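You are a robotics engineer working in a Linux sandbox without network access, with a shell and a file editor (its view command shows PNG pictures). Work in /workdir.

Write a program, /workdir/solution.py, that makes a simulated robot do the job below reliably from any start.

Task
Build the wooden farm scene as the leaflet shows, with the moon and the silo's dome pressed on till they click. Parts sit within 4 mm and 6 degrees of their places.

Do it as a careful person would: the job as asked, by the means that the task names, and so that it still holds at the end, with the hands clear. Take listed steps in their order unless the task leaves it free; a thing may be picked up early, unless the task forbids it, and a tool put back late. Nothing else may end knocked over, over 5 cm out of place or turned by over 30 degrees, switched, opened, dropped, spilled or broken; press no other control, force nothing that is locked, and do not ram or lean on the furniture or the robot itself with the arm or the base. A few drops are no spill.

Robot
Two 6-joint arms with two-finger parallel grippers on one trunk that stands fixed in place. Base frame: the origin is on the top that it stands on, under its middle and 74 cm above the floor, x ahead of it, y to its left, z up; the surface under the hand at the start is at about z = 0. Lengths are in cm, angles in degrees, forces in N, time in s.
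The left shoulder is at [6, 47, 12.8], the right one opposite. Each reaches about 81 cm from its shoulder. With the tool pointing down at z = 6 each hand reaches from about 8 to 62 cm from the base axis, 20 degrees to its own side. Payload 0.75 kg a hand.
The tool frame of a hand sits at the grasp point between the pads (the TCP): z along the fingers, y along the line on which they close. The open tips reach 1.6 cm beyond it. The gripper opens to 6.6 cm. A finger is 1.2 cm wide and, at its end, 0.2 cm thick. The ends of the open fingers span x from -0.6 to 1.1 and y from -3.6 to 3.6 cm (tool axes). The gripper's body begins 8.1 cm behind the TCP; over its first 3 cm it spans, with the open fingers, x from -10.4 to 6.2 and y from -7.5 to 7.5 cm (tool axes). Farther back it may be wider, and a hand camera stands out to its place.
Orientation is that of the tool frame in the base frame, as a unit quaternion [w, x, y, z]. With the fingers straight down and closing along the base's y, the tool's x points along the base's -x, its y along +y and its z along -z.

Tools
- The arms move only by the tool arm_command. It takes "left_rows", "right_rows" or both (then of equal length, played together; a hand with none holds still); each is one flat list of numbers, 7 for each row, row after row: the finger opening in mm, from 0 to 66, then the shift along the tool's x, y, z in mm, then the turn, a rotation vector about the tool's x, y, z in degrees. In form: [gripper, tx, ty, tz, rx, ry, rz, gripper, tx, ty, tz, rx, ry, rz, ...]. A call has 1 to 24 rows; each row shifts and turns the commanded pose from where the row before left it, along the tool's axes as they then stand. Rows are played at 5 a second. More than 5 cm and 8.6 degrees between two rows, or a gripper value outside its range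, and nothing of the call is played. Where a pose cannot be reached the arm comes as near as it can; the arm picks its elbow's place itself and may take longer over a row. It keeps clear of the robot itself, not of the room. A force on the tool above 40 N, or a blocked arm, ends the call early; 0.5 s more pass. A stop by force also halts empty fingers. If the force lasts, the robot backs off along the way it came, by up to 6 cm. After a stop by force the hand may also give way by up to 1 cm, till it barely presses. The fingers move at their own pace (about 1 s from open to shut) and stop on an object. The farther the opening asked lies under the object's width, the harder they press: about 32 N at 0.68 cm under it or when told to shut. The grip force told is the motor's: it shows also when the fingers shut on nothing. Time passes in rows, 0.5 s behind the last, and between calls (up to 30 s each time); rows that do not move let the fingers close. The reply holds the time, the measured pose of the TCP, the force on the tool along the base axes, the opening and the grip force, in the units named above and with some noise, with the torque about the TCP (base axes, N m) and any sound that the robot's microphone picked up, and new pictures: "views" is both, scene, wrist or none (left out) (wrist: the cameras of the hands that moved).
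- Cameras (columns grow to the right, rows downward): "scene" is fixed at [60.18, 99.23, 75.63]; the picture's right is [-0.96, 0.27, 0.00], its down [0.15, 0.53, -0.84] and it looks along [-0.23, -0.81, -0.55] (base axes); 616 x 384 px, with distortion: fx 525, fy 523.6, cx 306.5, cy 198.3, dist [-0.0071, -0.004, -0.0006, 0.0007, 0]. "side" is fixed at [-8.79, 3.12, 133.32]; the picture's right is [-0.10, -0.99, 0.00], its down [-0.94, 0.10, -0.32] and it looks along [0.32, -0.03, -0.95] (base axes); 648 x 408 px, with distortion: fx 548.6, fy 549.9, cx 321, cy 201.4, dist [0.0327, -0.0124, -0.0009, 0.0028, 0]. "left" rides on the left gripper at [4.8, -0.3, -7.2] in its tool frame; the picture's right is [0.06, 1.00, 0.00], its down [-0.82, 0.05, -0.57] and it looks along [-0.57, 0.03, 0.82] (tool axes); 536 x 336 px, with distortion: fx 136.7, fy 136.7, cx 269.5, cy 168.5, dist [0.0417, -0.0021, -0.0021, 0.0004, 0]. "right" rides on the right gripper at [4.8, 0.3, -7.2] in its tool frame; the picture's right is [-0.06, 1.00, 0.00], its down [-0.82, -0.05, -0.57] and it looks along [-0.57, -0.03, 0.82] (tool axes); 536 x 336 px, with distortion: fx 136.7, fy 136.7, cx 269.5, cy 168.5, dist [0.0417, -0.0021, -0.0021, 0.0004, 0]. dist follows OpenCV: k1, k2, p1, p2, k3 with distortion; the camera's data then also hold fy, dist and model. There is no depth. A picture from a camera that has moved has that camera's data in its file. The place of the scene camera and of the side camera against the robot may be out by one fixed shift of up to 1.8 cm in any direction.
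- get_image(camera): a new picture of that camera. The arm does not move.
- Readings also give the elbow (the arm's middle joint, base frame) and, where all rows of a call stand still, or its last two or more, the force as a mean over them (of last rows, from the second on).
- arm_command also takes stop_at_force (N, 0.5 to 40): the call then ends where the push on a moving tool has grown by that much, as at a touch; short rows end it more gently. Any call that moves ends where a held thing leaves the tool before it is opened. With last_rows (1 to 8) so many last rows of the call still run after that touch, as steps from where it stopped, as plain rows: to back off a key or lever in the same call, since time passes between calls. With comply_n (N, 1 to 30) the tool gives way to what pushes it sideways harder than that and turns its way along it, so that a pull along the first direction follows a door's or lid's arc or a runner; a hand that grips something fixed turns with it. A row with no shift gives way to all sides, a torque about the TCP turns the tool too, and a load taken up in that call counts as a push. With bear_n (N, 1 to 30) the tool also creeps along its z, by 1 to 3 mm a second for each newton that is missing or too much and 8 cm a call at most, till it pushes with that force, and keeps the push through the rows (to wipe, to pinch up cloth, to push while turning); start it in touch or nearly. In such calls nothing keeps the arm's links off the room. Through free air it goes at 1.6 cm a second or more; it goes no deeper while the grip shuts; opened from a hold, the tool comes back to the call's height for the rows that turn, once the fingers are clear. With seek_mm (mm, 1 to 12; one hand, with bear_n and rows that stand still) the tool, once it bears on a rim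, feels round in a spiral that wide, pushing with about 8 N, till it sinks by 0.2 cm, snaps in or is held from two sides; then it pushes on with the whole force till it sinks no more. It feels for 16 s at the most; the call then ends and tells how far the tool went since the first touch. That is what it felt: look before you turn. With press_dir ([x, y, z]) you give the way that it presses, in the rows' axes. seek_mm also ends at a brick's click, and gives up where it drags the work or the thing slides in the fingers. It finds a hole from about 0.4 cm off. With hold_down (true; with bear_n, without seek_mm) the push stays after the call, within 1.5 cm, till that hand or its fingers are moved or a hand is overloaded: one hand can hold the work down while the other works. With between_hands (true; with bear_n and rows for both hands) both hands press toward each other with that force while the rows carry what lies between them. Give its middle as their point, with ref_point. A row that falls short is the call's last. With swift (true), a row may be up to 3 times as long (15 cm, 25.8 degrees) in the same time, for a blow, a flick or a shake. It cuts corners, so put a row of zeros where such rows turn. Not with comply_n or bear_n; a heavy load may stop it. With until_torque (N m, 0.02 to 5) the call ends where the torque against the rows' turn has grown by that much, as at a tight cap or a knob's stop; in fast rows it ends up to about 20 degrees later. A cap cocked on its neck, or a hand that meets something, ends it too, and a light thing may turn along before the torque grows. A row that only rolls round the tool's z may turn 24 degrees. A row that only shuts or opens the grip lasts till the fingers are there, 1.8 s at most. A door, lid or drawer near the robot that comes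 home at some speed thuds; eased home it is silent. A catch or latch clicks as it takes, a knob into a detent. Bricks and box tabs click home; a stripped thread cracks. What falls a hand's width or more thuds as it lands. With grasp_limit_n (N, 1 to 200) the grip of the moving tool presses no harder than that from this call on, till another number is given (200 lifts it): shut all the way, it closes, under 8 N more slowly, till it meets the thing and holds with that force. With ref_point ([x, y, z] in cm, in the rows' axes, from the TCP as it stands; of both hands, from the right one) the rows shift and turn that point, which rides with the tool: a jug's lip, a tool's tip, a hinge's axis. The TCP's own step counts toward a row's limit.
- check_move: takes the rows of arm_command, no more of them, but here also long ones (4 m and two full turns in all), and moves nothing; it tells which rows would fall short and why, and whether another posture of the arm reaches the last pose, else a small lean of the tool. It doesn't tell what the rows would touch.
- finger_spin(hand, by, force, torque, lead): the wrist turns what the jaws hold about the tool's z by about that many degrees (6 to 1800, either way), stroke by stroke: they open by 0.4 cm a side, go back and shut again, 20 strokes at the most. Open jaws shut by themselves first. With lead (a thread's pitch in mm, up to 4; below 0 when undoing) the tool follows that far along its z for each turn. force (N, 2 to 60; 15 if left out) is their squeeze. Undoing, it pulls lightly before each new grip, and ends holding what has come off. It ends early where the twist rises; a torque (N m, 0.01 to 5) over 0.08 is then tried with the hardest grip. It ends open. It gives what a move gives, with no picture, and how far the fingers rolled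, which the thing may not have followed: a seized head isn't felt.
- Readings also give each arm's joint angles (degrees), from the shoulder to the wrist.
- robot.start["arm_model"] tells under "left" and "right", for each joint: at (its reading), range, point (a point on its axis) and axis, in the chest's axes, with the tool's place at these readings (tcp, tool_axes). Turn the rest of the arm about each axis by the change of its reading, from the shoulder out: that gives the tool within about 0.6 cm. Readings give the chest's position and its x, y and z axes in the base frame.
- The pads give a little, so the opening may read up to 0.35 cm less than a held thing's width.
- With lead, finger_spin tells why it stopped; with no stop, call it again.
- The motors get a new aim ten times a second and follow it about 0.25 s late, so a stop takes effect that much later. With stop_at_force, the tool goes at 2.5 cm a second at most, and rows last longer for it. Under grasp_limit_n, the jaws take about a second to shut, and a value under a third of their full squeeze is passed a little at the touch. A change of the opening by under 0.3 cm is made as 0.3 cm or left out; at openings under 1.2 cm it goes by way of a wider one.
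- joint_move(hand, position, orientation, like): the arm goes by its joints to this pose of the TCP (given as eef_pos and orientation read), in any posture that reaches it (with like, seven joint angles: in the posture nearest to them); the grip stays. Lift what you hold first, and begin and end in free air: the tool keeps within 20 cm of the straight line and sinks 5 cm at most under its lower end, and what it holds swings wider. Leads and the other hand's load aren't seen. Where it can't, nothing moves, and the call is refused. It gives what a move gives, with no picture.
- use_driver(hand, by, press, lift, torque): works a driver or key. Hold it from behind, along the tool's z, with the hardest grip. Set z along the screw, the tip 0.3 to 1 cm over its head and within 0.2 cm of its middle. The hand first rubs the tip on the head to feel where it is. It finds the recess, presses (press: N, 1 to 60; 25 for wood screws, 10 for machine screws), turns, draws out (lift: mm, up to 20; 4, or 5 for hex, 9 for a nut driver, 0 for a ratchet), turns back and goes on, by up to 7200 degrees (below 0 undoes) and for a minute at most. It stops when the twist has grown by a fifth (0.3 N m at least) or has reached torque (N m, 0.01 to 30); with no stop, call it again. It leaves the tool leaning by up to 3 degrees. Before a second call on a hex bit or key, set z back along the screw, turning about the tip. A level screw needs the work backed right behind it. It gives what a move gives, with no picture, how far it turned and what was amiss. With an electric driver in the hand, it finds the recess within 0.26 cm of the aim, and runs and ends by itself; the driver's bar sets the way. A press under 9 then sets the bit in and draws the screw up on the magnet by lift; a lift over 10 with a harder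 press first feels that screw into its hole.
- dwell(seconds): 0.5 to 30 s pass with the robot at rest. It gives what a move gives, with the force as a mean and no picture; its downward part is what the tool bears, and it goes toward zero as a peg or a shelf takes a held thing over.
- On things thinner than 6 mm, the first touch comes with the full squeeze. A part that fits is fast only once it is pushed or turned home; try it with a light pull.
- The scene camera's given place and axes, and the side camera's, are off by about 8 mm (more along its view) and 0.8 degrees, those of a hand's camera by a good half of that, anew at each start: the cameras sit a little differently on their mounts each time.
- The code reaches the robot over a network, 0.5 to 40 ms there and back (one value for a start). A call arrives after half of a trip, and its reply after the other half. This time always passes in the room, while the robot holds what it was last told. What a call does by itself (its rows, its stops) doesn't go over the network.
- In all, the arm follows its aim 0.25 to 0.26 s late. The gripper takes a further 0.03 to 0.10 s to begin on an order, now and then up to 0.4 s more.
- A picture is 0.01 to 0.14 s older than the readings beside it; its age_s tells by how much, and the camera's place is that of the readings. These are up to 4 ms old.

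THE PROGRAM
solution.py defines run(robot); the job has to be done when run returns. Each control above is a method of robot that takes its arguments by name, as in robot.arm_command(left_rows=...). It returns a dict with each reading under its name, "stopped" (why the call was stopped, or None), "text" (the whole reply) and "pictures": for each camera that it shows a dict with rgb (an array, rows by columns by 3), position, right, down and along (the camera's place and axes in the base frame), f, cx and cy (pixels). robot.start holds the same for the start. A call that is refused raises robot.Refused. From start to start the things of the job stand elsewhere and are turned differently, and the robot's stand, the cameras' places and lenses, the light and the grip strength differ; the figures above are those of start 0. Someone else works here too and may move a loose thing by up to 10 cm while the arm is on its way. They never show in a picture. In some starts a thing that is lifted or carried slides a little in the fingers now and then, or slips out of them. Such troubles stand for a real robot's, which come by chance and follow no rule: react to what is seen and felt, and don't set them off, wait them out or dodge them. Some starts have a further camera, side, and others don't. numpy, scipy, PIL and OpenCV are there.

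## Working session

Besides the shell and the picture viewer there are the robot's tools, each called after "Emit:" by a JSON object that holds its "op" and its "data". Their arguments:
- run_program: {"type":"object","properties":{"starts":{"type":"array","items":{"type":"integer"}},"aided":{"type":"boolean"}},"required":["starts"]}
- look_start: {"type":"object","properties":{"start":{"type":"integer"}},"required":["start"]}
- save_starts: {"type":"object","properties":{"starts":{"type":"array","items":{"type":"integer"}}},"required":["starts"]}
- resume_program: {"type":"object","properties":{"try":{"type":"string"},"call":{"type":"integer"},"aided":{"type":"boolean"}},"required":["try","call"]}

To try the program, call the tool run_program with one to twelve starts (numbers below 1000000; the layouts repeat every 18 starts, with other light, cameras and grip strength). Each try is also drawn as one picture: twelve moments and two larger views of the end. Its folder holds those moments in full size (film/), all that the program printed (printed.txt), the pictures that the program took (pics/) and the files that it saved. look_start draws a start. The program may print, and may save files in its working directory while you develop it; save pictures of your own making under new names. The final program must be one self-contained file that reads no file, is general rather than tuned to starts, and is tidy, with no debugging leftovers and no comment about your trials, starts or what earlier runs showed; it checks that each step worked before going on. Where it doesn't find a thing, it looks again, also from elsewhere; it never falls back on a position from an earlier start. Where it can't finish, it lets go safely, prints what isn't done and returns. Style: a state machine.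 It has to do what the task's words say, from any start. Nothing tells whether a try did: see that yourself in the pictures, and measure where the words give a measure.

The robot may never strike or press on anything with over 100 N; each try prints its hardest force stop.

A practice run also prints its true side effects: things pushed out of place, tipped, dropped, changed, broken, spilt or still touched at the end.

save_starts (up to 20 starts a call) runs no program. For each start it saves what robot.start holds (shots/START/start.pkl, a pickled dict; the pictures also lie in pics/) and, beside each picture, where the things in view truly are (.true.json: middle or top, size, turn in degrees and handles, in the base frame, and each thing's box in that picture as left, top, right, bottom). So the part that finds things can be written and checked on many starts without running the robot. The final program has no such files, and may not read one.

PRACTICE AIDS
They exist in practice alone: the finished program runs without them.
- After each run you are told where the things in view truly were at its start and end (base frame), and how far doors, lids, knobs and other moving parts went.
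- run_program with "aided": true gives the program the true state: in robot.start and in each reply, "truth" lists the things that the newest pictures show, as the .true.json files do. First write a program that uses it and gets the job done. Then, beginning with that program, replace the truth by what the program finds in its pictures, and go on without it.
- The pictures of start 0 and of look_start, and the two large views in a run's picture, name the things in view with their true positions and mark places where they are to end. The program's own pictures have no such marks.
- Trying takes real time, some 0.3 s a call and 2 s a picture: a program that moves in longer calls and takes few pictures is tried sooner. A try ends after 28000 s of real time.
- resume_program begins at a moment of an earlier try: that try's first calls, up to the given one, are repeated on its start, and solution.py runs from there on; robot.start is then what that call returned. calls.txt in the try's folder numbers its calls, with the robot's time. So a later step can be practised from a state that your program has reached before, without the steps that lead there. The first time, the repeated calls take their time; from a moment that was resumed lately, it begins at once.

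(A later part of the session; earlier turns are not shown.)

```bash
cd /workdir/dev && cat src/a_base.py src/b_kit.py
```

```text
"""Builds the wooden farm scene. Lengths are in cm; poses are 4 x 4 matrices."""
import functools
import itertools
from collections import Counter, namedtuple
from enum import Enum

import cv2
import numpy as np
from scipy.optimize import least_squares
from scipy.sparse.csgraph import dijkstra
from scipy.spatial import ConvexHull

HANDS = ("left", "right")
OTHER = {"left": "right", "right": "left"}
EX, EY, EZ = np.eye(3)
DEG = np.pi / 180


# ---------------------------------------------------------------- poses

def rot(vector):
    return cv2.Rodrigues(np.array(vector, float))[0]


def rotvec(R):
    v = np.array([R[2, 1] - R[1, 2], R[0, 2] - R[2, 0], R[1, 0] - R[0, 1]]) / 2
    sin, cos = norm(v), (R[0, 0] + R[1, 1] + R[2, 2] - 1) / 2
    if sin > 1e-6:
        return v * np.arctan2(sin, cos) / sin
    return v if cos > 0 else cv2.Rodrigues(np.array(R[:3, :3]))[0].ravel()


def pose(R=None, p=(0, 0, 0)):
    T = np.eye(4)
    if R is not None:
        T[:3, :3] = R[:3, :3]
    T[:3, 3] = p
    return T


def shift(x=0, y=0, z=0):
    return pose(p=(x, y, z))


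def turn(axis, degrees):
    return pose(rot(np.asarray(axis) * degrees * DEG))


def inv(T):
    return pose(T[:3, :3].T, -T[:3, :3].T @ T[:3, 3])


def apply(T, points):
    return np.asarray(points) @ T[:3, :3].T + T[:3, 3]


def nudge(T, d):
    """T shifted by d[:3] and turned about its own origin by d[3:], in the outer axes."""
    return pose(rot(d[3:]) @ T[:3, :3], T[:3, 3] + d[:3])


def gap(A, B):
    """The d for which nudge(B, d) is A."""
    return np.concatenate([A[:3, 3] - B[:3, 3], rotvec(A[:3, :3] @ B[:3, :3].T)])


def norm(v):
    v = np.asarray(v, float)
    return np.sqrt((v * v).sum(-1))


def unit(v):
    return np.asarray(v) / (norm(v)[..., None] + 1e-12)


def yaw_of(T):
    return np.arctan2(T[1, 0] - T[0, 1], T[0, 0] + T[1, 1]) / DEG


def tilt_of(T):
    return np.arccos(np.clip(T[2, 2], -1, 1)) / DEG


def wrap(degrees, period=360):
    return (degrees + period / 2) % period - period / 2


def quat_pose(q, p):
    w, x, y, z = unit(q)
    return pose(np.array([[1 - 2 * (y * y + z * z), 2 * (x * y - w * z), 2 * (x * z + w * y)],
                          [2 * (x * y + w * z), 1 - 2 * (x * x + z * z), 2 * (y * z - w * x)],
                          [2 * (x * z - w * y), 2 * (y * z + w * x), 1 - 2 * (x * x + y * y)]]), p)


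# ---------------------------------------------------------------- shapes

class Solid:
    """A convex body, used to find what is hidden and what would collide."""

    def __init__(self, corners):
        hull = ConvexHull(corners)
        planes = np.unique(hull.equations.round(5), axis=0)
        self.corners = np.asarray(corners, float)[hull.vertices]
        self.normals, self.offsets = planes[:, :3], planes[:, 3]
        self.low, self.high = self.corners.min(0), self.corners.max(0)
        self.centre = (self.low + self.high) / 2
        self.radius = norm(self.corners - self.centre).max()
        skin, pitch = [self.corners], np.clip(self.radius / 12, 0.35, 1.5)
        for face, k in itertools.product(range(len(hull.simplices)), range(3)):
            if face < hull.neighbors[face, k] and hull.equations[face, :3] @ hull.equations[hull.neighbors[face, k], :3] < 0.999:
                a, b = hull.points[np.delete(hull.simplices[face], k)]
                skin.append(np.linspace(a, b, int(norm(b - a) / pitch) + 2))
        skin = np.vstack(skin)
        self.skin = skin[np.unique((skin / (0.8 * pitch)).round(), axis=0, return_index=True)[1]]

    def distance(self, points):
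        beyond = norm(np.maximum(np.maximum(self.low - points, points - self.high), 0))
        facing = (points @ self.normals.T + self.offsets).max(1)
        return np.where(beyond > 0, np.maximum(beyond, facing), facing)

    def nearest(self, points, enough):
        """The least distance of these points, where it is under enough."""
        beyond = norm(np.maximum(np.maximum(self.low - points, points - self.high), 0))
        points = points[beyond <= max(enough, 0)]
        return self.distance(points).min() if len(points) else enough

    def entry(self, eye, rays, grow=0.0):
        """The share of each ray after which it enters the body; inf where it misses."""
        first = np.full(len(rays), np.inf)
        to = self.centre - eye
        near = np.flatnonzero(to @ to - (rays @ to) ** 2 / (rays * rays).sum(1) < (self.radius + 2 * grow + 0.1) ** 2)
        if len(near):
            rate = rays[near] @ self.normals.T + 1e-12
            t = (grow - self.normals @ eye - self.offsets) / rate
            enter = np.where(rate < 0, t, 0).max(1).clip(0)
            leave = np.where(rate > 0, t, np.inf).min(1)
            first[near] = np.where(enter < leave, enter, np.inf)
        return first


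class Shape:
    """A rigid thing: convex solids, and the edges that a camera can see on it."""

    def __init__(self):
        self.solids, self.edges, self.faces, self.patches = [], [], [], []

    def loft(self, rings, colour, frame=np.eye(4), top=None):
        """Adds a body through rings of points, anticlockwise about the way in which they are stacked."""
        rings = apply(frame, np.asarray(rings, float))
        levels, n = rings.shape[:2]
        points = rings.reshape(-1, 3)
        faces = [list(range(n))[::-1], list(range((levels - 1) * n, levels * n))]
        faces += [[k * n + i, k * n + (i + 1) % n, (k + 1) * n + (i + 1) % n, (k + 1) * n + i]
                  for k in range(levels - 1) for i in range(n)]
        sides = {}
        for number, face in enumerate(faces):
            corners = points[face]
            normal = unit(np.cross(corners, np.roll(corners, -1, 0)).sum(0))
            paint = top if number == 1 and top else colour
            self.faces.append((corners, normal, paint, len(self.solids)))
            for a, b in zip(face, face[1:] + face[:1]):
                sides[a, b] = normal, paint
        self.edges += [(points[a], points[b], *sides[a, b], *sides[b, a], len(self.solids)) for a, b in sides if a < b]
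        self.solids.append(Solid(points))
        return self

    def box(self, width, depth, foot, head, colour, at=(0, 0), top=None):
        return self.loft([[(*p, z) for p in rectangle(*at, width, depth)] for z in (foot, head)], colour, top=top)

    def slab(self, outline, depth, colour):
        """Adds a board whose front shows this anticlockwise outline in x and z."""
        return self.loft([[(x, y, z) for x, z in outline] for y in (depth / 2, -depth / 2)], colour)

    def lathe(self, profile, colour, frame=np.eye(4), sides=24):
        return self.loft([[(*p, z) for p in circle(0, 0, r, sides)] for r, z in profile], colour, frame)

    def paint(self, outline, frame, colour, ground, solid=0):
        """Adds a flat patch of colour, with an anticlockwise outline in the x and y of frame."""
        points = apply(frame, [(*p, 0) for p in outline])
        self.patches.append((inv(frame), np.float32(outline), colour))
        self.edges += [(a, b, frame[:3, 2], colour, frame[:3, 2], ground, solid)
                       for a, b in zip(points, np.roll(points, -1, 0))]
        return self

    def join(self, other, frame):
        R = frame[:3, :3]
        self.edges += [(*apply(frame, [a, b]), R @ n1, c1, R @ n2, c2, owner + len(self.solids))
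                       for a, b, n1, c1, n2, c2, owner in other.edges]
        self.solids += [Solid(apply(frame, solid.corners)) for solid in other.solids]
        return self

    def done(self, pitch=0.15):
        """Spreads sample points along the edges, leaving out the seams between solids."""
        a, b, n1, c1, n2, c2, owner = (np.array(column) for column in zip(*self.edges))
        count = np.maximum(1, (norm(b - a) / pitch).astype(int))
        edge = np.repeat(np.arange(len(a)), count)
        share = np.concatenate([(np.arange(n) + 0.5) / n for n in count])
        points, along = a[edge] + (b - a)[edge] * share[:, None], unit(b - a)[edge]
        inward = np.stack([np.cross(n1[edge], along), np.cross(along, n2[edge])], 1)
        normals = np.stack([n1, n2], 1)[edge]
        keep = np.ones(len(points), bool)
        for (number, solid), side in itertools.product(enumerate(self.solids), (0, 1)):
            onward = points - 0.02 * inward[:, side] - 0.02 * normals[:, side]
            keep &= (owner[edge] == number) | (solid.distance(onward) > 0)
        self.points, self.along, self.inward, self.normals = points[keep], along[keep], inward[keep], normals[keep]
        self.edge, self.share = edge[keep], share[keep]
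        self.length, self.owner = (norm(b - a) / count)[self.edge], owner[self.edge]
        self.colours = np.stack([c1, c2], 1)[self.edge]
        self.marked = ((n1 * n2).sum(1) < 0.8)[self.edge] | (c1 != c2)[self.edge]
        self.corners = np.vstack([solid.corners for solid in self.solids])
        self.centre = (self.corners.min(0) + self.corners.max(0)) / 2
        self.radius = norm(self.corners - self.centre).max()
        self.height = self.corners[:, 2].max()
        return self


def rectangle(x, y, width, depth):
    return [(x + i * width / 2, y + j * depth / 2) for i, j in ((-1, -1), (1, -1), (1, 1), (-1, 1))]


def circle(x, y, radius, sides=24):
    radius *= 1 + (np.pi / sides) ** 2 / 4
    return [(x + radius * np.cos(a), y + radius * np.sin(a)) for a in np.arange(sides) * 2 * np.pi / sides]


class Body:
    play = 0.1, 0.1, 0.1, 0.5, 0.5, 3

    def __init__(self, shape, place=None):
        self.shape, self.pose = shape, place

    @property
    def centre(self):
        return apply(self.pose, self.shape.centre)


# ---------------------------------------------------------------- the kit
# In a part's own axes x runs to the right, y to the back and z up from its lowest point.

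MAT, DECK, BOARD, TAB, HOLE = 0.6, 3.2, 0.6, 1.2, 1.2
SLOTS = {"sky": (0, 7.8, 12), "wide hill": (0, 5.3, 9.6), "green hill": (-5.5, 3.2, 6), "ploughed hill": (5.5, 3.2, 4.8),
         "cow": (0, -7.2, 2.2), "left fence": (-7.5, -7.6, 3.6), "right fence": (7.5, -7.6, 3.6)}
RACK = {"sky": (0, 7.5), "wide hill": (0, 0), "green hill": (-6.5, -6.5), "ploughed hill": (6.5, -6.5),
        "cow": (0, -19.5), "left fence": (-6, -13), "right fence": (5, -13)}
HOLES = {"tall fir": (10, 0.6), "left fir": (-10, -4.6), "right fir": (10, -4.6), "autumn tree": (1.2, -3.6)}
PEGS = {"barn": (-6.2, -0.8), "house": (5.2, -1.4), "silo": (-1.2, 0.5)}
# Spots on the doors and windows, spots on the wall beside them, and how the tones of the two differ.
FRONTS = {"house": ([(x, -1.6, z) for x in (-1.15, 1.15) for z in (1.25, 2.85)] + [(0, -1.6, 1)],
                    [(x, -1.6, 2.05) for x in (-1.15, 1.15)] + [(x, -1.6, 3.65) for x in (-1.15, 0, 1.15)] + [(0, -1.6, 2.85)],
                    (-1.0, 0.15, 0)),
          "barn": ([(x, -1.8, 1.42 + slope * x) for x in np.linspace(-1, 1, 7) for slope in (-1.06, 1.06)],
                   [(x, -1.8, z) for x in (-1.9, 1.9) for z in (0.7, 1.5, 2.3, 3.1)], (0.15, -0.4, 0))}
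MOON_PEG = shift(3.5, -BOARD / 2, 12.25) @ turn(EX, 90)


def front(depth):
    return shift(y=-depth / 2) @ turn(EX, 90)


def plinth_shape():
    """The plinth, with its origin in the middle of its top."""
    shape, top = Shape().box(24, 18.4, MAT - DECK, 0, "wood", top="grass"), np.eye(4)
    for x, y, length in SLOTS.values():
        shape.paint(rectangle(x, y, length + 0.06, BOARD + 0.06), top, "hole", "grass")
    for x, y in HOLES.values():
        shape.paint(circle(x, y, 0.43, 12), top, "hole", "grass")
    shape.paint(rectangle(*PEGS["barn"], 5, 3.6), top, "red", "grass").box(1, 1, 0, 1.1, "wood", PEGS["barn"])
    shape.paint(rectangle(*PEGS["house"], 4.2, 3.2), top, "white", "grass").box(1, 1, 0, 1.1, "wood", PEGS["house"])
    shape.paint(circle(*PEGS["silo"], 1.3), top, "grey", "grass")
    shape.lathe([(0.4, 0), (0.4, 0.95), (0.3, 1.1)], "wood", shift(*PEGS["silo"]), 12)
    return shape.paint([(-6.62, -2.65), (-5.99, -4.88), (-3.55, -6.83), (-3.31, -9.2), (-2.08, -9.2), (-2.4, -6.22),
                        (-4.94, -4.19), (-5.37, -2.65)], top, "sand", "grass").done()


def rack_shape():
    """The holders on the mat, with the origin on the table under the wide hill's."""
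    shape = Shape()
    for name, at in RACK.items():
        shape.box(SLOTS[name][2] + 1.3, 2, MAT, MAT + TAB, "wood", at)
    for at in ((47, 6), (53, 6), (59, 6), (63.5, -0.5)):
        shape.box(2.4, 2.4, MAT, MAT + TAB, "wood", at)
    return shape.done()


def table_things():
    """The mat, and the room to leave for the leaflet, the walls and the kit's bag, in the rack's axes."""
    mat = Shape().box(80, 34, 0, MAT, "mat", (27, -6.6))
    leaflet = Shape().loft([[(x, 13, 0), (x, 30, 0), (x, 28.6, 27)] for x in (1, 53)], "white")
    leaflet.box(10, 120, 0, 80, "white", (97, -20)).box(150, 10, 0, 80, "white", (25, 38))
    leaflet.box(30, 70, 0, 7, "white", (-50, 0)).box(30, 24, 0, 30, "white", (-60, 22))
    bag = Shape().loft([[(*p, z) for p in circle(81, y, r, 10)] for y, r, z in ((-1.5, 11, 0), (-1, 9.5, 4), (1, 5.5, 13))], "grey")
    return mat.done(5), leaflet.done(20), bag.done(20)


def fixtures():
    """The table, the mast and the arms' feet, in the base frame."""
    shapes = [Shape().box(110, 170, -5, 0, "table", (35, 0)), Shape().lathe([(6, 0), (6, 70)], "black", sides=8)]
    for y in (-47, 47):
        shapes.append(Shape().lathe([(11, 0), (11, 3), (6.5, 13)], "black", shift(6, y), 8))
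    return [(shape.done(50), np.eye(4)) for shape in shapes]


def board_shape(name, colour, width, top, pieces=1):
    shape = Shape().slab(rectangle(0, TAB / 2, SLOTS[name][2], TAB), BOARD, colour)
    cuts = np.linspace(-width / 2, width / 2, pieces + 1)
    for left, right in zip(cuts, cuts[1:]):
        crest = [(x, top(x)) for x in np.linspace(right, left, 12 // pieces + 2)]
        shape.slab([(left, TAB), (right, TAB)] + crest, BOARD, colour)
    return shape


def fence_shape():
    shape = Shape().slab(rectangle(0, TAB / 2, 3.6, TAB), BOARD, "white")
    for x in np.linspace(-2.4, 2.4, 5):
        shape.slab([(x - 0.6, TAB), (x + 0.6, TAB), (x + 0.6, 3.3), (x, 4), (x - 0.6, 3.3)], BOARD, "white")
    return shape


def cow_shape():
    shape = Shape().slab([(-1.36, TAB), (1.77, TAB), (1.77, 3.65), (1.59, 4.13), (-0.93, 4.13), (-1.48, 3.17)], BOARD, "black")
    shape.slab([(-1.48, 3.17), (-0.93, 4.13), (-1.42, 4.7), (-2.25, 4.33), (-2.5, 3.72)], BOARD, "black")
    for spot in ((-0.62, 2.98, 0.43), (0.68, 3.25, 0.54)):
        shape.paint(circle(*spot, 12), front(BOARD), "white", "black")
    shape.paint(rectangle(0.1, 1.3, 1.9, 2.2), front(BOARD + 0.05), "moss", "black")
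    return shape.slab(rectangle(0, TAB / 2, 2.2, TAB), BOARD, "black")


def socket(shape, colour, square):
    """Adds the hole under a part."""
    return shape.paint(rectangle(0, 0, 1.06, 1.06) if square else circle(0, 0, 0.42, 12), turn(EX, 180), "black", colour)


def building_shape(width, depth, height, colour):
    return socket(Shape().box(width, depth, 0, height, colour).box(1, 1, height, height + 0.8, "wood"), colour, True)


def tree_shape(crown, colour):
    return Shape().lathe([(0.33, 0), (0.4, 0.1), (0.4, crown[0][1])], "bark", sides=12).lathe(crown, colour, sides=16)


def fir_shape(height, colour):
    upper = zip((1.14, 1.07, 0.95, 0.83, 0.6, 0.35, 0.06), np.linspace(3.3, height, 7))
    return tree_shape([(0.6, 2), (0.8, 2.3), (1.08, 2.7), *upper], colour)


def ball(radius, middle, lowest):
    return [(radius * np.cos(a), middle + radius * np.sin(a)) for a in np.arange(lowest, 90, 14) * DEG]


class Part(Body):
    """A piece of the kit.

    seat is its place on the piece that carries it, which it reaches along its own -z over depth.
    It is the same after 1/turns of a full turn, and looks much the same after each of its flips.
    pinches are (point, axis, width) for the fingers.
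    """

    def __init__(self, name, shape, carrier, seat, depth, turns, pinches):
        super().__init__(shape.done())
        self.name, self.carrier, self.seat, self.depth, self.pinches = name, carrier, seat, depth, pinches
        self.kind = name.replace("left ", "").replace("right ", "")
        self.turns = np.array([turn(EZ, 360 * k / turns) for k in range(turns)])
        self.round = turns > 4
        number = np.argmax([np.prod(solid.high - solid.low) for solid in shape.solids])
        self.bulk = shape.solids[number]
        self.colour = next(colour for _, _, colour, owner in shape.faces if owner == number)
        flips = 4 if name == "barn" else 2 if name in (*PEGS, "moon") else 1
        self.flips = [shift(*self.bulk.centre) @ turn(EX, 360 * k / flips) @ shift(*-self.bulk.centre) for k in range(flips)]
        self.seated = self.clicked = False
        if name in SLOTS or name in HOLES:
            self.play = 0.15, 0.15, 0.1, 3, 3 if name in HOLES else 0.3, 1

    @property
    def goal(self):
        under = self.carrier
        return (under.goal if isinstance(under, Part) and not under.seated else under.pose) @ self.seat

    @property
    def misfit(self):
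        """By how many cm and degrees the part is off its place."""
        off = inv(self.goal) @ self.pose
        turned = tilt_of(off) if self.round else min(norm(rotvec(off @ T)) for T in self.turns) / DEG
        return norm(apply(off, self.shape.centre) - self.shape.centre), turned

    @property
    def sits_right(self):
        away, askew = self.misfit
        if self.name in ("moon", "dome"):
            return self.clicked and away < 0.8
        return away < 0.4 and (inv(self.goal) @ self.pose)[2, 3] < 0.3 and askew < 5.5


def kit(plinth):
    """The parts in the order of the leaflet."""
    parts = {}

    def add(name, shape, seat, depth, turns, pinches, on=None):
        parts[name] = Part(name, shape, parts[on] if on else plinth, seat, depth, turns, pinches)

    def flat(name, shape, spots, turns=1):
        add(name, shape, shift(*SLOTS[name][:2], -TAB), TAB, turns, [((x, 0, z), EY, BOARD) for x, z in spots])

    def across(width, depth, *heights):
        return [((0, 0, z), axis, size) for z in heights for axis, size in ((EX, width), (EY, depth))]

    def tree(name, shape, height, width):
        add(name, shape, shift(*HOLES[name], -HOLE), HOLE, 24, [((0, 0, height), EY, width)])

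    sky = board_shape("sky", "navy", 21, lambda x: 15.5 - 2.2 * (x / 10.5) ** 2)
    flat("sky", sky.lathe([(0.4, 0), (0.4, 0.7)], "wood", MOON_PEG, 12), [(0, 13.8), (-2, 13.7), (-4, 13.5)])
    add("moon", socket(Shape().lathe([(1.7, 0), (1.7, 1.1), (1.64, 1.22)], "cream"), "cream", False), MOON_PEG, 0.7, 24,
        [((0, 0, z), EY, 3.4) for z in (0.65, 0.85)], "sky")
    flat("wide hill", board_shape("wide hill", "lime", 21, lambda x: 8.5 - 0.9 * np.sin(x / 4), 4),
         [(-9.3, 7.9), (-8.7, 7.6), (-9.1, 6.8), (9.2, 6.8), (-1, 7.4)])
    flat("ploughed hill", board_shape("ploughed hill", "soil", 10, lambda x: 5.5 - 2.8 * ((x - 5) / 10) ** 2),
         [(4.2, 4.7), (3.9, 4.4), (4, 3.7), (0.5, 3.7), (-2, 2.8)])
    flat("green hill", board_shape("green hill", "pine", 10, lambda x: 6.1 - 3.2 * ((x + 5) / 10) ** 2),
         [(-4.2, 5.3), (-3.9, 5), (-4, 4.2), (-0.5, 4.2), (2.5, 2.9)])
    add("house", building_shape(4.2, 3.2, 4, "white"), shift(*PEGS["house"]), 1.1, 1, across(4.2, 3.2, 2.6))
    add("silo", socket(Shape().lathe([(1.3, 0), (1.3, 6)], "grey").lathe([(0.4, 6), (0.4, 6.7)], "wood", sides=12), "grey", False),
        shift(*PEGS["silo"]), 1.1, 24, [((0, 0, 4.6), EY, 2.6)])
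    add("barn", building_shape(5, 3.6, 3.6, "red"), shift(*PEGS["barn"]), 1.1, 1, across(5, 3.6, 2.3))
    add("house roof", Shape().slab([(-2.4, 0), (2.4, 0), (2.4, 0.9), (0, 2.9), (-2.4, 0.9)], 3.6, "slate"),
        shift(z=4), 0.8, 2, [((0, 0, 1.3), EY, 3.6)], "house")
    add("dome", Shape().lathe([(1.45, 0)] + ball(1.45, 0.85, 0), "teal"), shift(z=6), 0.7, 24,
        [((0, 0, 0.7), EY, 2.9)], "silo")
    gambrel = [(-2.8, 0), (2.8, 0), (2.8, 0.9), (1.75, 2.25), (0, 2.9), (-1.75, 2.25), (-2.8, 0.9)]
    add("barn roof", Shape().slab(gambrel, 4, "maroon"), shift(z=3.6), 0.8, 2, [((0, 0, 1.4), EY, 4)], "barn")
    tree("tall fir", fir_shape(8.8, "pine"), 3.4, 2.25)
    tree("left fir", fir_shape(6.8, "fir"), 3.3, 2.25)
    tree("right fir", fir_shape(6.8, "fir"), 3.3, 2.25)
    tree("autumn tree", tree_shape(ball(1.4, 4, -70), "orange"), 4, 2.8)
    flat("cow", cow_shape(), [(0.1, 2.9)])
    flat("left fence", fence_shape(), [(0, 2.6)], 2)
    flat("right fence", fence_shape(), [(0, 2.6)], 2)
    return parts
```

```bash
cd /workdir/dev && cat src/c_arm.py src/e_rig.py src/f_plan.py
```

```text
# ---------------------------------------------------------------- the arms

UPPER, BEND, FORE, HAND = 30.585, 11.227, 30.0, 19.975
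LOWEST, HIGHEST = np.array([-60, -70, 21, -165, 14, -165]), np.array([150, 64, 160, 165, 110, 165])
WIDEST, TIP = 6.6, 1.6


def finger_shape(side):
    sections = ((-7.5, 0, 3.7, 2.85), (-4.8, 0.15, 5.5, 2.85), (0, 0.25, 2.1, 0.85), (TIP, 0.3, 1.1, 0.3))
    rings = [[(*p, z) for p in rectangle(x, side * thick / 2, wide, thick)] for z, x, wide, thick in sections]
    return Shape().loft(rings[:3], "black").loft(rings[2:], "black").done(1)


FINGERS = {side: finger_shape(side) for side in (1, -1)}
PALM = (Shape().box(3.4, 14.9, -9.7, -7.45, "black").box(6, 8, -13, -7.45, "black")
        .box(4.4, 4.6, -12.5, -8.2, "black", (-8.2, 0)).box(4, 4, -13.5, -10.5, "black", (-5, 0))
        .box(3.2, 1.8, -9.3, -7.2, "black", (4.6, 0)).box(6.6, 7, -22.5, -13, "black").done(1))
FOREARM = Shape().box(6.5, 8, -3, FORE + 2, "black").done(2)
UPPER_ARM = Shape().box(9, 10, 9, UPPER + 3, "black", (-2, 0)).done(2)


class Arm:
    """One arm. Its joints q are the true ones: what the motors read, plus offsets found with its camera.

    aim is what the motors are told, drag is the part of it that friction takes up,
    and meant is where that aim would put the joints if the hand touched nothing.
    """

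    def __init__(self, hand, reading):
        self.hand = hand
        side = 1 if hand == "right" else -1
        self.shoulder = np.array([6, -47 * side, reading["chest position"][2]])
        self.signs = np.array([side, 1, 1, side, 1, side])
        self.offsets, self.mount = np.zeros(6), None
        self.load = self.grasp = self.hold = None
        self.read(reading)
        self.aim, self.meant, self.drag, self.opening = self.q, self.q, np.zeros(6), WIDEST

    def read(self, reading):
        self.told = quat_pose(reading[self.hand + "_orientation"], reading[self.hand + "_eef_pos"])
        self.motors = self.solve(self.told, within=False)
        self.width = reading[self.hand + "_gripper_width"]
        self.squeeze = reading[self.hand + "_grip_force"]
        self.force = np.array(reading[self.hand + "_ft_force"])
        if self.load:
            self.load.pose = self.tool @ self.hold

    @property
    def q(self):
        return self.motors + self.offsets

    @property
    def tool(self):
        return self.frames(self.q)[-1]

    @property
    def lag(self):
        """How far the tool is kept from where it is meant to be."""
        return self.frames(self.meant)[-1][:3, 3] - self.tool[:3, 3]

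    @property
    def friction(self):
        """The degrees by which each motor's aim has to lead before the joint moves."""
        reach = norm((apply(self.tool, -HAND * EZ) - self.shoulder)[:2])
        return np.array([0.08, 0.015 * reach, 0.38, 0.13, 0.18, 0.13])

    def take_aim(self, aim):
        self.aim, self.drag = aim, np.clip(self.drag + aim - self.aim, -self.friction, self.friction)

    def frames(self, q):
        """The poses of the upper arm, the forearm and the tool."""
        a = q * self.signs
        waist = shift(*self.shoulder) @ turn(EZ, a[0])
        upper = waist @ turn(EY, a[1] + BEND)
        fore = upper @ shift(z=UPPER) @ turn(EY, a[2] - BEND)
        return upper, fore, fore @ shift(z=FORE) @ turn(EZ, a[3]) @ turn(EY, a[4]) @ turn(EZ, a[5]) @ shift(z=HAND)

    def solve(self, T, within=True):
        """The joints for one tool pose or many; nan where they would leave their range."""
        x, y, z = np.moveaxis(T[..., :3, 3] - HAND * T[..., :3, 2] - self.shoulder, -1, 0)
        elbow = np.arccos(np.clip((x * x + y * y + z * z - UPPER ** 2 - FORE ** 2) / (2 * UPPER * FORE), -1, 1))
        waist = np.arctan2(y, x)
        lean = np.arctan2(np.hypot(x, y), z) - np.arctan2(FORE * np.sin(elbow), UPPER + FORE * np.cos(elbow))
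        cw, sw, cp, sp = (f(a)[..., None] for a in (waist, lean + elbow) for f in (np.cos, np.sin))
        outward, v = cw * T[..., 0, :3] + sw * T[..., 1, :3], cw * T[..., 1, :3] - sw * T[..., 0, :3]
        u, w = cp * outward - sp * T[..., 2, :3], sp * outward + cp * T[..., 2, :3]
        q = np.stack([waist, lean - BEND * DEG, elbow + BEND * DEG, np.arctan2(v[..., 2], u[..., 2]),
                      np.arccos(np.clip(w[..., 2], -1, 1)), np.arctan2(w[..., 1], -w[..., 0])], -1) / DEG * self.signs
        return np.where(((q > LOWEST) & (q < HIGHEST)).all(-1)[..., None], q, np.nan) if within else q

    def reaches(self, T):
        """Whether the tool can take these poses if the joints may go a little past the range that plans keep to."""
        q = self.solve(T, within=False)
        return (q > LOWEST - 6).all() and (q < HIGHEST + 6).all()

    def nimble(self, point):
        """The joint changes that shift this point of the hand by a cm along each axis, sparing the joints that stick."""
        own = inv(self.tool) @ shift(*point)
        rates = np.array([gap(self.frames(self.q + d)[-1] @ own, shift(*point)) for d in 0.1 * np.eye(6)]).T / 0.1
        terms = np.vstack([rates[:3] / 0.02, rates[3:] / [[DEG], [DEG], [0.4 * DEG]], np.diag([0.5, 25, 6, 0.5, 0.5, 0.5])])
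        return np.linalg.pinv(terms)[:, :3] / 0.02

    def bodies(self, q=None, width=None, hold=None):
        """The arm's links, and what it carries if a hold is given, as (shape, pose)."""
        upper, fore, tool = self.frames(self.q if q is None else q)
        half = (self.width if width is None else width) / 2
        links = [(FINGERS[side], tool @ shift(y=side * half)) for side in FINGERS]
        links += [(PALM, tool), (FOREARM, fore), (UPPER_ARM, upper)]
        return links + [(hold[0], tool @ hold[1])] if hold else links

    @property
    def holding(self):
        return abs(self.width - self.grasp.width + 0.1) < 0.35

    @property
    def carried(self):
        return (self.load.shape, self.hold) if self.load else None


def strain(q):
    """How awkward joint angles are: zero well inside their range, inf outside it."""
    room = np.minimum(q - LOWEST, HIGHEST - q)
    return np.nan_to_num((np.clip(1 - room / [10, 10, 20, 40, 20, 25], 0, 1) ** 2).sum(-1), nan=np.inf)


# ---------------------------------------------------------------- keeping clear

REACH_PER_DEGREE = np.array([60, 55, 45, 22, 24, 11]) * DEG
ROOM = 2.5


class Obstacles:
    def __init__(self, bodies):
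        self.bodies = list(bodies)
        self.items = [(solid, T, inv(T)) for shape, T in bodies for solid in shape.solids]
        corners = [apply(T, solid.corners) for solid, T, _ in self.items]
        self.low, self.high = np.array([c.min(0) for c in corners]), np.array([c.max(0) for c in corners])

    def plus(self, bodies):
        return Obstacles(self.bodies + bodies) if bodies else self

    def clearance(self, bodies, enough=ROOM, hopeless=-np.inf):
        """The gap to these bodies, up to enough; the search ends once it is under hopeless."""
        for shape, T in bodies:
            back = inv(T)
            for solid in shape.solids:
                skin = apply(T, solid.skin)
                apart = norm(np.maximum(np.maximum(self.low - skin.max(0), skin.min(0) - self.high), 0))
                for k in np.argsort(apart):
                    if apart[k] > max(enough, 0):
                        break
                    other, place, into = self.items[k]
                    enough = min(enough, other.nearest(apply(into, skin), enough),
                                 solid.nearest(apply(back @ place, other.skin), enough))
                    if enough < hopeless:
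                        return enough
        return enough


def route(arm, goal, obstacles, margin):
    """Joint waypoints from where the arm is to goal that keep this margin, or None."""
    def clearance(q, enough, hopeless=-np.inf):
        return obstacles.clearance(arm.bodies(q, hold=arm.carried), enough, hopeless)

    def marks(q):
        return apply(arm.frames(q)[-1], [(0, 0, 6), (-10, 0, -10), (0, 7, -8), (0, -7, -8), (0, 0, -HAND)])

    def spare(q):
        here = marks(q)
        needed = min(margin, *(room - 0.15 + 0.15 * norm(here - there).max() for room, there in ends))
        return clearance(q, needed + 4, needed) - needed

    def open_between(a, b):
        travel = 3 * max(norm(marks(a + (b - a) * (k + 1) / 3) - marks(a + (b - a) * k / 3)).max() for k in range(3)) + 1e-6
        gone = 0.5
        while gone < travel:
            left = spare(a + (b - a) * gone / travel)
            if left < 0:
                return False
            gone += left + 1
        return True

    ends = [(clearance(q, ROOM), marks(q)) for q in (arm.q, goal)]
    if open_between(arm.q, goal):
        return [goal]
    chance = np.random.default_rng(0)
    nodes = [arm.solve(shift(z=up) @ arm.frames(q)[-1] @ shift(z=-back))
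             for q in (arm.q, goal) for up, back in ((4, 0), (10, 0), (18, 0), (0, 5), (0, 10), (6, 6), (12, 8))]
    for share in np.linspace(0, 1, 60):
        raised = np.array([0, -30, 15, 0, 0, 0]) * chance.random()
        nodes.append(arm.q + share * (goal - arm.q) + raised + chance.normal(size=6) * [8, 4, 8, 12, 12, 15])
    nodes = np.array([arm.q, goal] + [q for q in nodes if np.isfinite(strain(q)) and (q > LOWEST).all() and (q < HIGHEST).all() and spare(q) > 0])
    cost = norm((nodes[:, None] - nodes) * REACH_PER_DEGREE) + 3
    tested = set()
    for _ in range(250):
        length, before = dijkstra(cost, indices=1, return_predecessors=True)
        if np.isinf(length[0]):
            break
        chain = [0]
        while chain[-1] != 1:
            chain.append(before[chain[-1]])
        for a, b in zip(chain, chain[1:]):
            if (a, b) not in tested and not open_between(*(nodes[[b, a]] if b == 1 else nodes[[a, b]])):
                cost[a, b] = cost[b, a] = 0
                break
            tested.add((a, b))
        else:
            return list(nodes[chain[1:]])
    return None


# ---------------------------------------------------------------- moving and looking

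class Setback(Exception):
    """A step did not work; the job may try it again."""


def camera_pose(picture):
    u, _, v = np.linalg.svd(np.array([picture["right"], picture["down"], picture["along"]]).T)
    return pose(u @ v, picture["position"])


def heading(azimuth, slant):
    """A direction that leans by slant from straight down toward azimuth."""
    return turn(EZ, azimuth)[:3, :3] @ turn(EY, -slant)[:3, :3] @ -EZ


SIGHT = turn(EY, -10)
GAZES = np.array([turn(EZ, azimuth) @ turn(EY, 180 - slant) @ turn(EZ, roll) for slant in (0, 15, 30, 42, 54, 66, 78, 90)
                  for azimuth in range(0, 360, 15 if slant > 20 else 45 if slant else 360) for roll in range(0, 360, 20)])


class Rig:
    """The two arms, their cameras and the ways to move them. surroundings() lists what stands about."""

    def __init__(self, robot, surroundings):
        self.robot, self.surroundings = robot, surroundings
        self.arms = {hand: Arm(hand, robot.start) for hand in HANDS}
        self.heard = ""
        for hand, arm in self.arms.items():
            arm.mount = arm.given_mount = inv(arm.told) @ camera_pose(robot.start["pictures"][hand])
            arm.tint = np.zeros(3)
            robot.joint_move(hand=hand, position=robot.start[hand + "_eef_pos"], orientation=robot.start[hand + "_orientation"])

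    def other(self, arm):
        return self.arms[OTHER[arm.hand]]

    def obstacles(self, arm):
        other = self.other(arm)
        return Obstacles(self.surroundings() + other.bodies(hold=other.carried))

    def command(self, arm, rows, **options):
        """Plays rows; tells whether all of them were played as given."""
        reply = self.robot.arm_command(**{arm.hand + "_rows": [float(v) for row in rows for v in row]}, **options)
        self.heard += reply["text"]
        for each in self.arms.values():
            each.read(reply)
        whole = not (reply["stopped"] or "out of reach" in reply["text"] or "bear_n" in options)
        if not whole:
            arm.take_aim(arm.motors)
            arm.meant = arm.q
        return whole

    def play(self, arm, aims, pace=3.5, rest=1, **options):
        """Leads the motors through these aims, with at most pace cm to a row."""
        rows, passed = [], []
        for start, end in zip([arm.aim] + aims, aims):
            count, excess = 0, 1.1
            while excess > 1:
                count = int(count * excess) + 1
                joints = np.linspace(start, end, count + 1)
                poses = [arm.frames(q)[-1] for q in joints]
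                steps = np.array([gap(inv(a) @ b, np.eye(4)) for a, b in zip(poses, poses[1:])])
                excess = max(norm(steps[:, :3]).max(), norm(steps[:, 3:]).max() / (2.3 * DEG), np.abs(end - start).max() / count / 3) / pace
            rows += [[10 * arm.opening, *(10 * step[:3]), *(step[3:] / DEG)] for step in steps]
            passed += list(joints[1:])
        rows += [[10 * arm.opening, 0, 0, 0, 0, 0, 0]] * rest
        passed += [passed[-1] if passed else arm.aim] * rest
        for k in range(0, len(rows), 24):
            for aim in passed[k:k + 24]:
                arm.take_aim(aim)
            if not self.command(arm, rows[k:k + 24], **options):
                return False
        return True

    def follow(self, arm, path, blind=False, pace=3.5, rest=0):
        """Leads the joints along path, allowing for sag and friction; if blind, the lag that they have is not made up for."""
        start = arm.meant if blind else arm.q
        sag, drag, aims = arm.aim - arm.drag - start, arm.drag, []
        for a, b in zip([start, *path], path):
            drag, before = np.where(np.abs(b - a) > 0.04 + 0.15 * arm.friction, arm.friction * np.sign(b - a), drag), drag
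            aims += [q + sag + drag for q in ((a, b) if np.abs(drag - before).max() > 0.3 else (b,))]
        arm.meant = path[-1]
        if not self.play(arm, aims, pace, rest):
            raise Setback(f"the {arm.hand} arm was stopped on its way")

    def steer(self, arm, tool, blind=False, pace=1.0, rest=0):
        """Moves the tool straight to this pose."""
        start = arm.frames(arm.meant if blind else arm.q)[-1]
        way = gap(tool, start)
        count = int(max(norm(way[:3]), 15 * norm(way[3:])) / pace) + 1
        poses = np.array([nudge(start, way * (k + 1) / count) for k in range(count)])
        if not arm.reaches(poses):
            raise Setback(f"the {arm.hand} arm cannot reach there")
        self.follow(arm, arm.solve(poses, within=False), blind, pace + 1, rest)

    def grip(self, arm, opening, **options):
        """Moves the fingers, and waits till they are still."""
        opening = float(np.clip(opening, 0, WIDEST))
        if opening != arm.opening:
            arm.opening = opening
            for _ in range(4):
                before = arm.width
                self.play(arm, [], rest=2, **options)
                if abs(arm.width - before) < 0.03:
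                    break

    def travel(self, arm, goal):
        """Takes the arm through free air to these joints; tells whether there was a way."""
        if np.isnan(goal).any():
            return False
        obstacles = self.obstacles(arm)
        path = route(arm, goal, obstacles, ROOM) or route(arm, goal, obstacles, 0.6 * ROOM)
        if path is None:
            return False
        last = ([arm.q] + path)[-2] - goal
        self.follow(arm, path[:-1] + [goal + last * min(0.5, 5 / (norm(last * REACH_PER_DEGREE) + 1e-6))], rest=1)
        self.follow(arm, [goal], pace=1.5, rest=2)
        return True

    def park(self, arm):
        if np.abs(arm.q - PARKED).max() > 6 and not self.travel(arm, PARKED):
            raise Setback(f"the {arm.hand} arm has no way out")
        if not arm.load:
            self.grip(arm, WIDEST)

    def view(self, arm, picture=None):
        picture = picture or self.robot.get_image(camera=arm.hand)["pictures"][arm.hand]
        screens = arm.bodies()[:2] + self.other(arm).bodies()
        return View(picture, arm.tool @ arm.mount, screens, arm.tint)

    def face(self, arm, target, way, distance, roll=None, shown=None, also=(), room=3.0):
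        """Brings the camera to where it sees target from about this way and distance; tells whether it could.

        shown(eye) may give the share of the subject that is in sight; also are further bodies to keep clear of.
        """
        ranges = np.repeat([1, 1.25, 1.6], len(GAZES))
        tools = np.tile(GAZES @ inv(SIGHT), (3, 1, 1))
        sights = np.tile(GAZES[:, :3, 2], (3, 1))
        eyes = target - sights * distance * ranges[:, None]
        tools[:, :3, 3] = eyes - tools[:, :3, :3] @ arm.mount[:3, 3]
        joints = arm.solve(tools)
        cost = strain(joints) + 2 * np.log(ranges) + 3 * norm(sights - unit(way)) ** 2 + norm(joints - arm.q) / 400
        if roll is not None:
            cost += ((joints[:, 5] - roll) / 60) ** 2
        other = self.other(arm)
        obstacles = Obstacles(self.surroundings() + other.bodies(hold=other.carried) + list(also))
        options, seen = [], {}
        for k in np.argsort(cost):
            if not np.isfinite(cost[k]) or (len(options) >= 4 and cost[k] > sorted(options)[3][0]):
                break
            key = tuple(eyes[k].round())
            if key not in seen:
                seen[key] = shown(eyes[k]) if shown else 1
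            if seen[key] > 0.2 and obstacles.clearance(arm.bodies(joints[k], WIDEST), room, room) >= room:
                options.append((cost[k] + 4 * (1 - seen[key]), k))
        arrived = any(self.travel(arm, joints[k]) for _, k in sorted(options)[:4])
        if arrived:
            self.grip(arm, WIDEST)
        return arrived


PARKED = np.array([15.0, -38, 118, 0, 85, 0])


def calibrate(arms, sightings, plinth):
    """Finds the joint offsets, the camera mounts and the plinth's pose that fit all sightings (arm, read joints, edges).

    Returns the plinth's pose and each sighting's typical miss in pixels.
    """
    spread = np.array(([3] * 6 + [0.4] * 3 + [0.5 * DEG] * 3) * 2 + [10, 10, 0.1, 0.1 * DEG, 0.1 * DEG, 20 * DEG])
    level = shift(*plinth[:2, 3], DECK) @ turn(EZ, yaw_of(plinth))

    def misses(x):
        x = x * spread
        for arm, own in zip(arms, x[:24].reshape(2, 12)):
            arm.offsets, arm.mount = own[:6], nudge(arm.given_mount, own[6:])
        place = nudge(level, x[24:])
        return [((e.view.project(apply(place, e.own), arm.frames(read + arm.offsets)[-1] @ arm.mount) - e.at) * e.across).sum(1) - e.miss
                for arm, read, e in sightings]

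    weights = 0.5 * np.concatenate([np.sqrt(e.weight * (np.abs(e.left) < 0.8)) for _, _, e in sightings])
    x = least_squares(lambda x: np.concatenate([np.concatenate(misses(x)) * weights, x]), np.zeros(30), method="lm", ftol=1e-4).x
    return nudge(level, (x * spread)[24:]), np.array([np.median(np.abs(miss)) for miss in misses(x)])


# ---------------------------------------------------------------- choosing grasps

STAND_OFF, LIFT = 5.0, 3.5 * EZ
Way = namedtuple("Way", "cost take put between aside", defaults=((), False))
Hold = namedtuple("Hold", "arm grasp")
MEETINGS = np.array([shift(x, y, z) @ turn(EZ, yaw) @ turn(EY, lean) for lean in (0, 30, -30, 60, -60, 90, -90)
                     for x, z in ((24, 22), (30, 28)) for y in (0, 8, -8) for yaw in range(0, 360, 20)])


class Grasp:
    """A way to hold a part; tool is the tool's pose in the part's axes."""

    def __init__(self, tool, pinch, cost=0.0):
        self.tool, self.pinch, self.width, self.cost = tool, pinch, pinch[2], cost


def squared(hold, former):
    """The hold nearest to this one that the former can become by sliding and turning between the pads."""
    x, _, z, _, pitch, _ = gap(hold @ inv(former), np.eye(4))
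    return shift(x, 0, z) @ turn(EY, pitch / DEG) @ former


def hand_bodies(tool, width):
    return [(FINGERS[side], tool @ shift(y=side * width / 2)) for side in FINGERS] + [(PALM, tool)]


def grasps(part, pinches=None):
    found, itself = [], Obstacles([(part.shape, np.eye(4))])
    for pinch, slant, ahead in itertools.product(pinches or part.pinches, range(-171, 181, 9), (0.3, 0.75, 1.2)):
        point, axis, _ = pinch
        for closing in (axis, -axis) if len(part.turns) == 1 else (axis,):
            inward = EY if axis[2] else -EZ
            tool = pose(np.array([np.cross(closing, inward), closing, inward]).T, point) @ turn(EY, slant) @ shift(-0.25, 0, -ahead)
            pad = apply(tool, [(0.25, 0, z) for z in np.arange(TIP, -0.8, -0.1)])
            bite = 0.1 * sum(solid.distance(pad - (point @ axis) * axis * (not axis[2])) < 0 for solid in part.shape.solids).sum()
            lever = norm((point - part.shape.centre)[:2])
            if itself.clearance([(PALM, tool)], 0.5) >= 0.5:
                found.append(Grasp(tool, pinch, 1.6 / bite - 0.66 + 0.5 * min(2, (slant / 60) ** 2) + 0.06 * lever))
    return found


class Stance:
    """An arm at a part: the part's pose, how wide the fingers may open there, and how awkward it is."""

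    def __init__(self, arm, grasp, place, obstacles, lift):
        self.arm, self.grasp, self.place, self.tool = arm, grasp, place, place @ grasp.tool
        self.cost, self.opening = np.inf, None
        backed = arm.solve(np.array([self.tool @ shift(z=-back) for back in (0, 1.5, 3, STAND_OFF)]))
        lifted = arm.solve(np.array([shift(*lift * share) @ self.tool for share in (0.5, 1)]))
        effort, room, elbow_room = strain(np.vstack([backed, lifted])).max(), 1.5, 3.0
        for spare in (0.5, 1.2, 2.2) if np.isfinite(effort) else ():
            opening = min(WIDEST, grasp.width + spare)
            for q, width in zip([*backed, *lifted], [opening] * 4 + [grasp.width] * 2 * (spare == 0.5)):
                links = arm.bodies(q, width)
                room = obstacles.clearance(links[:2], room, 0)
                if room > 0 and spare == 0.5:
                    elbow_room = obstacles.clearance(links[2:], elbow_room, 0.3)
                if room <= 0 or elbow_room <= 0.3:
                    return
            cost = effort + 0.3 / (room + 0.1) + 0.6 / elbow_room + 0.5 / spare
            if cost < self.cost:
                self.cost, self.opening = cost, opening


class Station:
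    """The poses, all equally good, in which a part may be taken or set down, and the best stance for each grasp."""

    def __init__(self, places, obstacles, lift):
        self.places, self.obstacles, self.lift = np.array(places), obstacles, np.array(lift)
        self.known, self.special = {}, {}

    def efforts(self, arm, grasp):
        return strain(arm.solve(self.places @ grasp.tool)) + 0.61

    def stance(self, arm, grasp):
        if (arm, grasp) not in self.known:
            best, efforts = None, self.efforts(arm, grasp)
            for k in np.argsort(efforts)[:14]:
                if efforts[k] < (best.cost - 0.1 if best else np.inf):
                    stance = Stance(arm, grasp, self.places[k], self.special.get(arm, self.obstacles), self.lift)
                    if stance.cost < (best.cost if best else np.inf):
                        best = stance
            self.known[arm, grasp] = best
        return self.known[arm, grasp]


def carries(arms, options, stations, most=1):
    """The best ways to serve all these stations with one arm and one grasp, as (cost, stances)."""
    hopes = [(grasp.cost + sum(s.efforts(arm, grasp).min() for s in stations), arm, grasp) for arm in arms for grasp in options]
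    found = []
    for hope, arm, grasp in sorted(hopes, key=lambda h: h[0]):
        if hope >= (found[most - 1][0] - 0.05 * len(found) / most if len(found) >= most else np.inf):
            break
        stances = list(itertools.takewhile(bool, (station.stance(arm, grasp) for station in stations)))
        if len(stances) == len(stations):
            found = sorted(found + [(grasp.cost + sum(s.cost for s in stances), stances)], key=lambda f: f[0])
    return found[:most]


def relay(takes, puts, places, obstacles, in_air):
    """The best change from one of the grasps that take a part to one that puts it, at one of these poses.

    In the air one hand passes it to the other. Returns [(cost, the four stances)], or [].
    """
    def apart(a, b):
        still = Obstacles(hand_bodies(a.tool, a.width))
        return all(still.clearance(hand_bodies(b.tool @ shift(z=-back), b.width + 1.2), 0.3, 0.25) > 0.25 for back in (0, 2.5, STAND_OFF))

    def effort(stance):
        tools = places @ stance.grasp.tool
        both = sum(strain(stance.arm.solve(tools @ shift(z=-back))) for back in (0, STAND_OFF))
        return np.where(in_air | (tools[:, 2, 2] < -0.3), both / 2, np.inf)

    @functools.cache
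    def there(own, k, other):
        helper = other.arm.bodies(other.arm.solve(places[k] @ other.grasp.tool, within=False), other.grasp.width) if other else []
        return Stance(own.arm, own.grasp, places[k], obstacles.plus(helper), LIFT * (not in_air))

    places, best, tried = np.array(places).reshape(-1, 4, 4), [], 0
    efforts = {stance: effort(stance) for _, (stance,) in takes + puts}
    pairs = [(a + b + (efforts[take] + efforts[put]).min(initial=np.inf), a + b, take, put)
             for a, (take,) in takes for b, (put,) in puts if take.arm is not put.arm or not in_air]
    for hope, cost, take, put in sorted(pairs, key=lambda pair: pair[0]):
        if hope + 1.7 + tried / 100 >= (best[0][0] if best else np.inf) or tried > 3000:
            break
        if in_air and not (apart(take.grasp, put.grasp) and apart(put.grasp, take.grasp)):
            continue
        both = efforts[take] + efforts[put]
        for k in np.argsort(both, kind="stable")[:min(25, np.isfinite(both).sum())]:
            middle = there(take, k, in_air and put), there(put, k, in_air and take)
            total, tried = cost + middle[0].cost + middle[1].cost, tried + 1
            if total < (best[0][0] if best else np.inf):
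                best = [(total, [take, *middle, put])]
            if total < hope + 1.9:
                break
    return best
```

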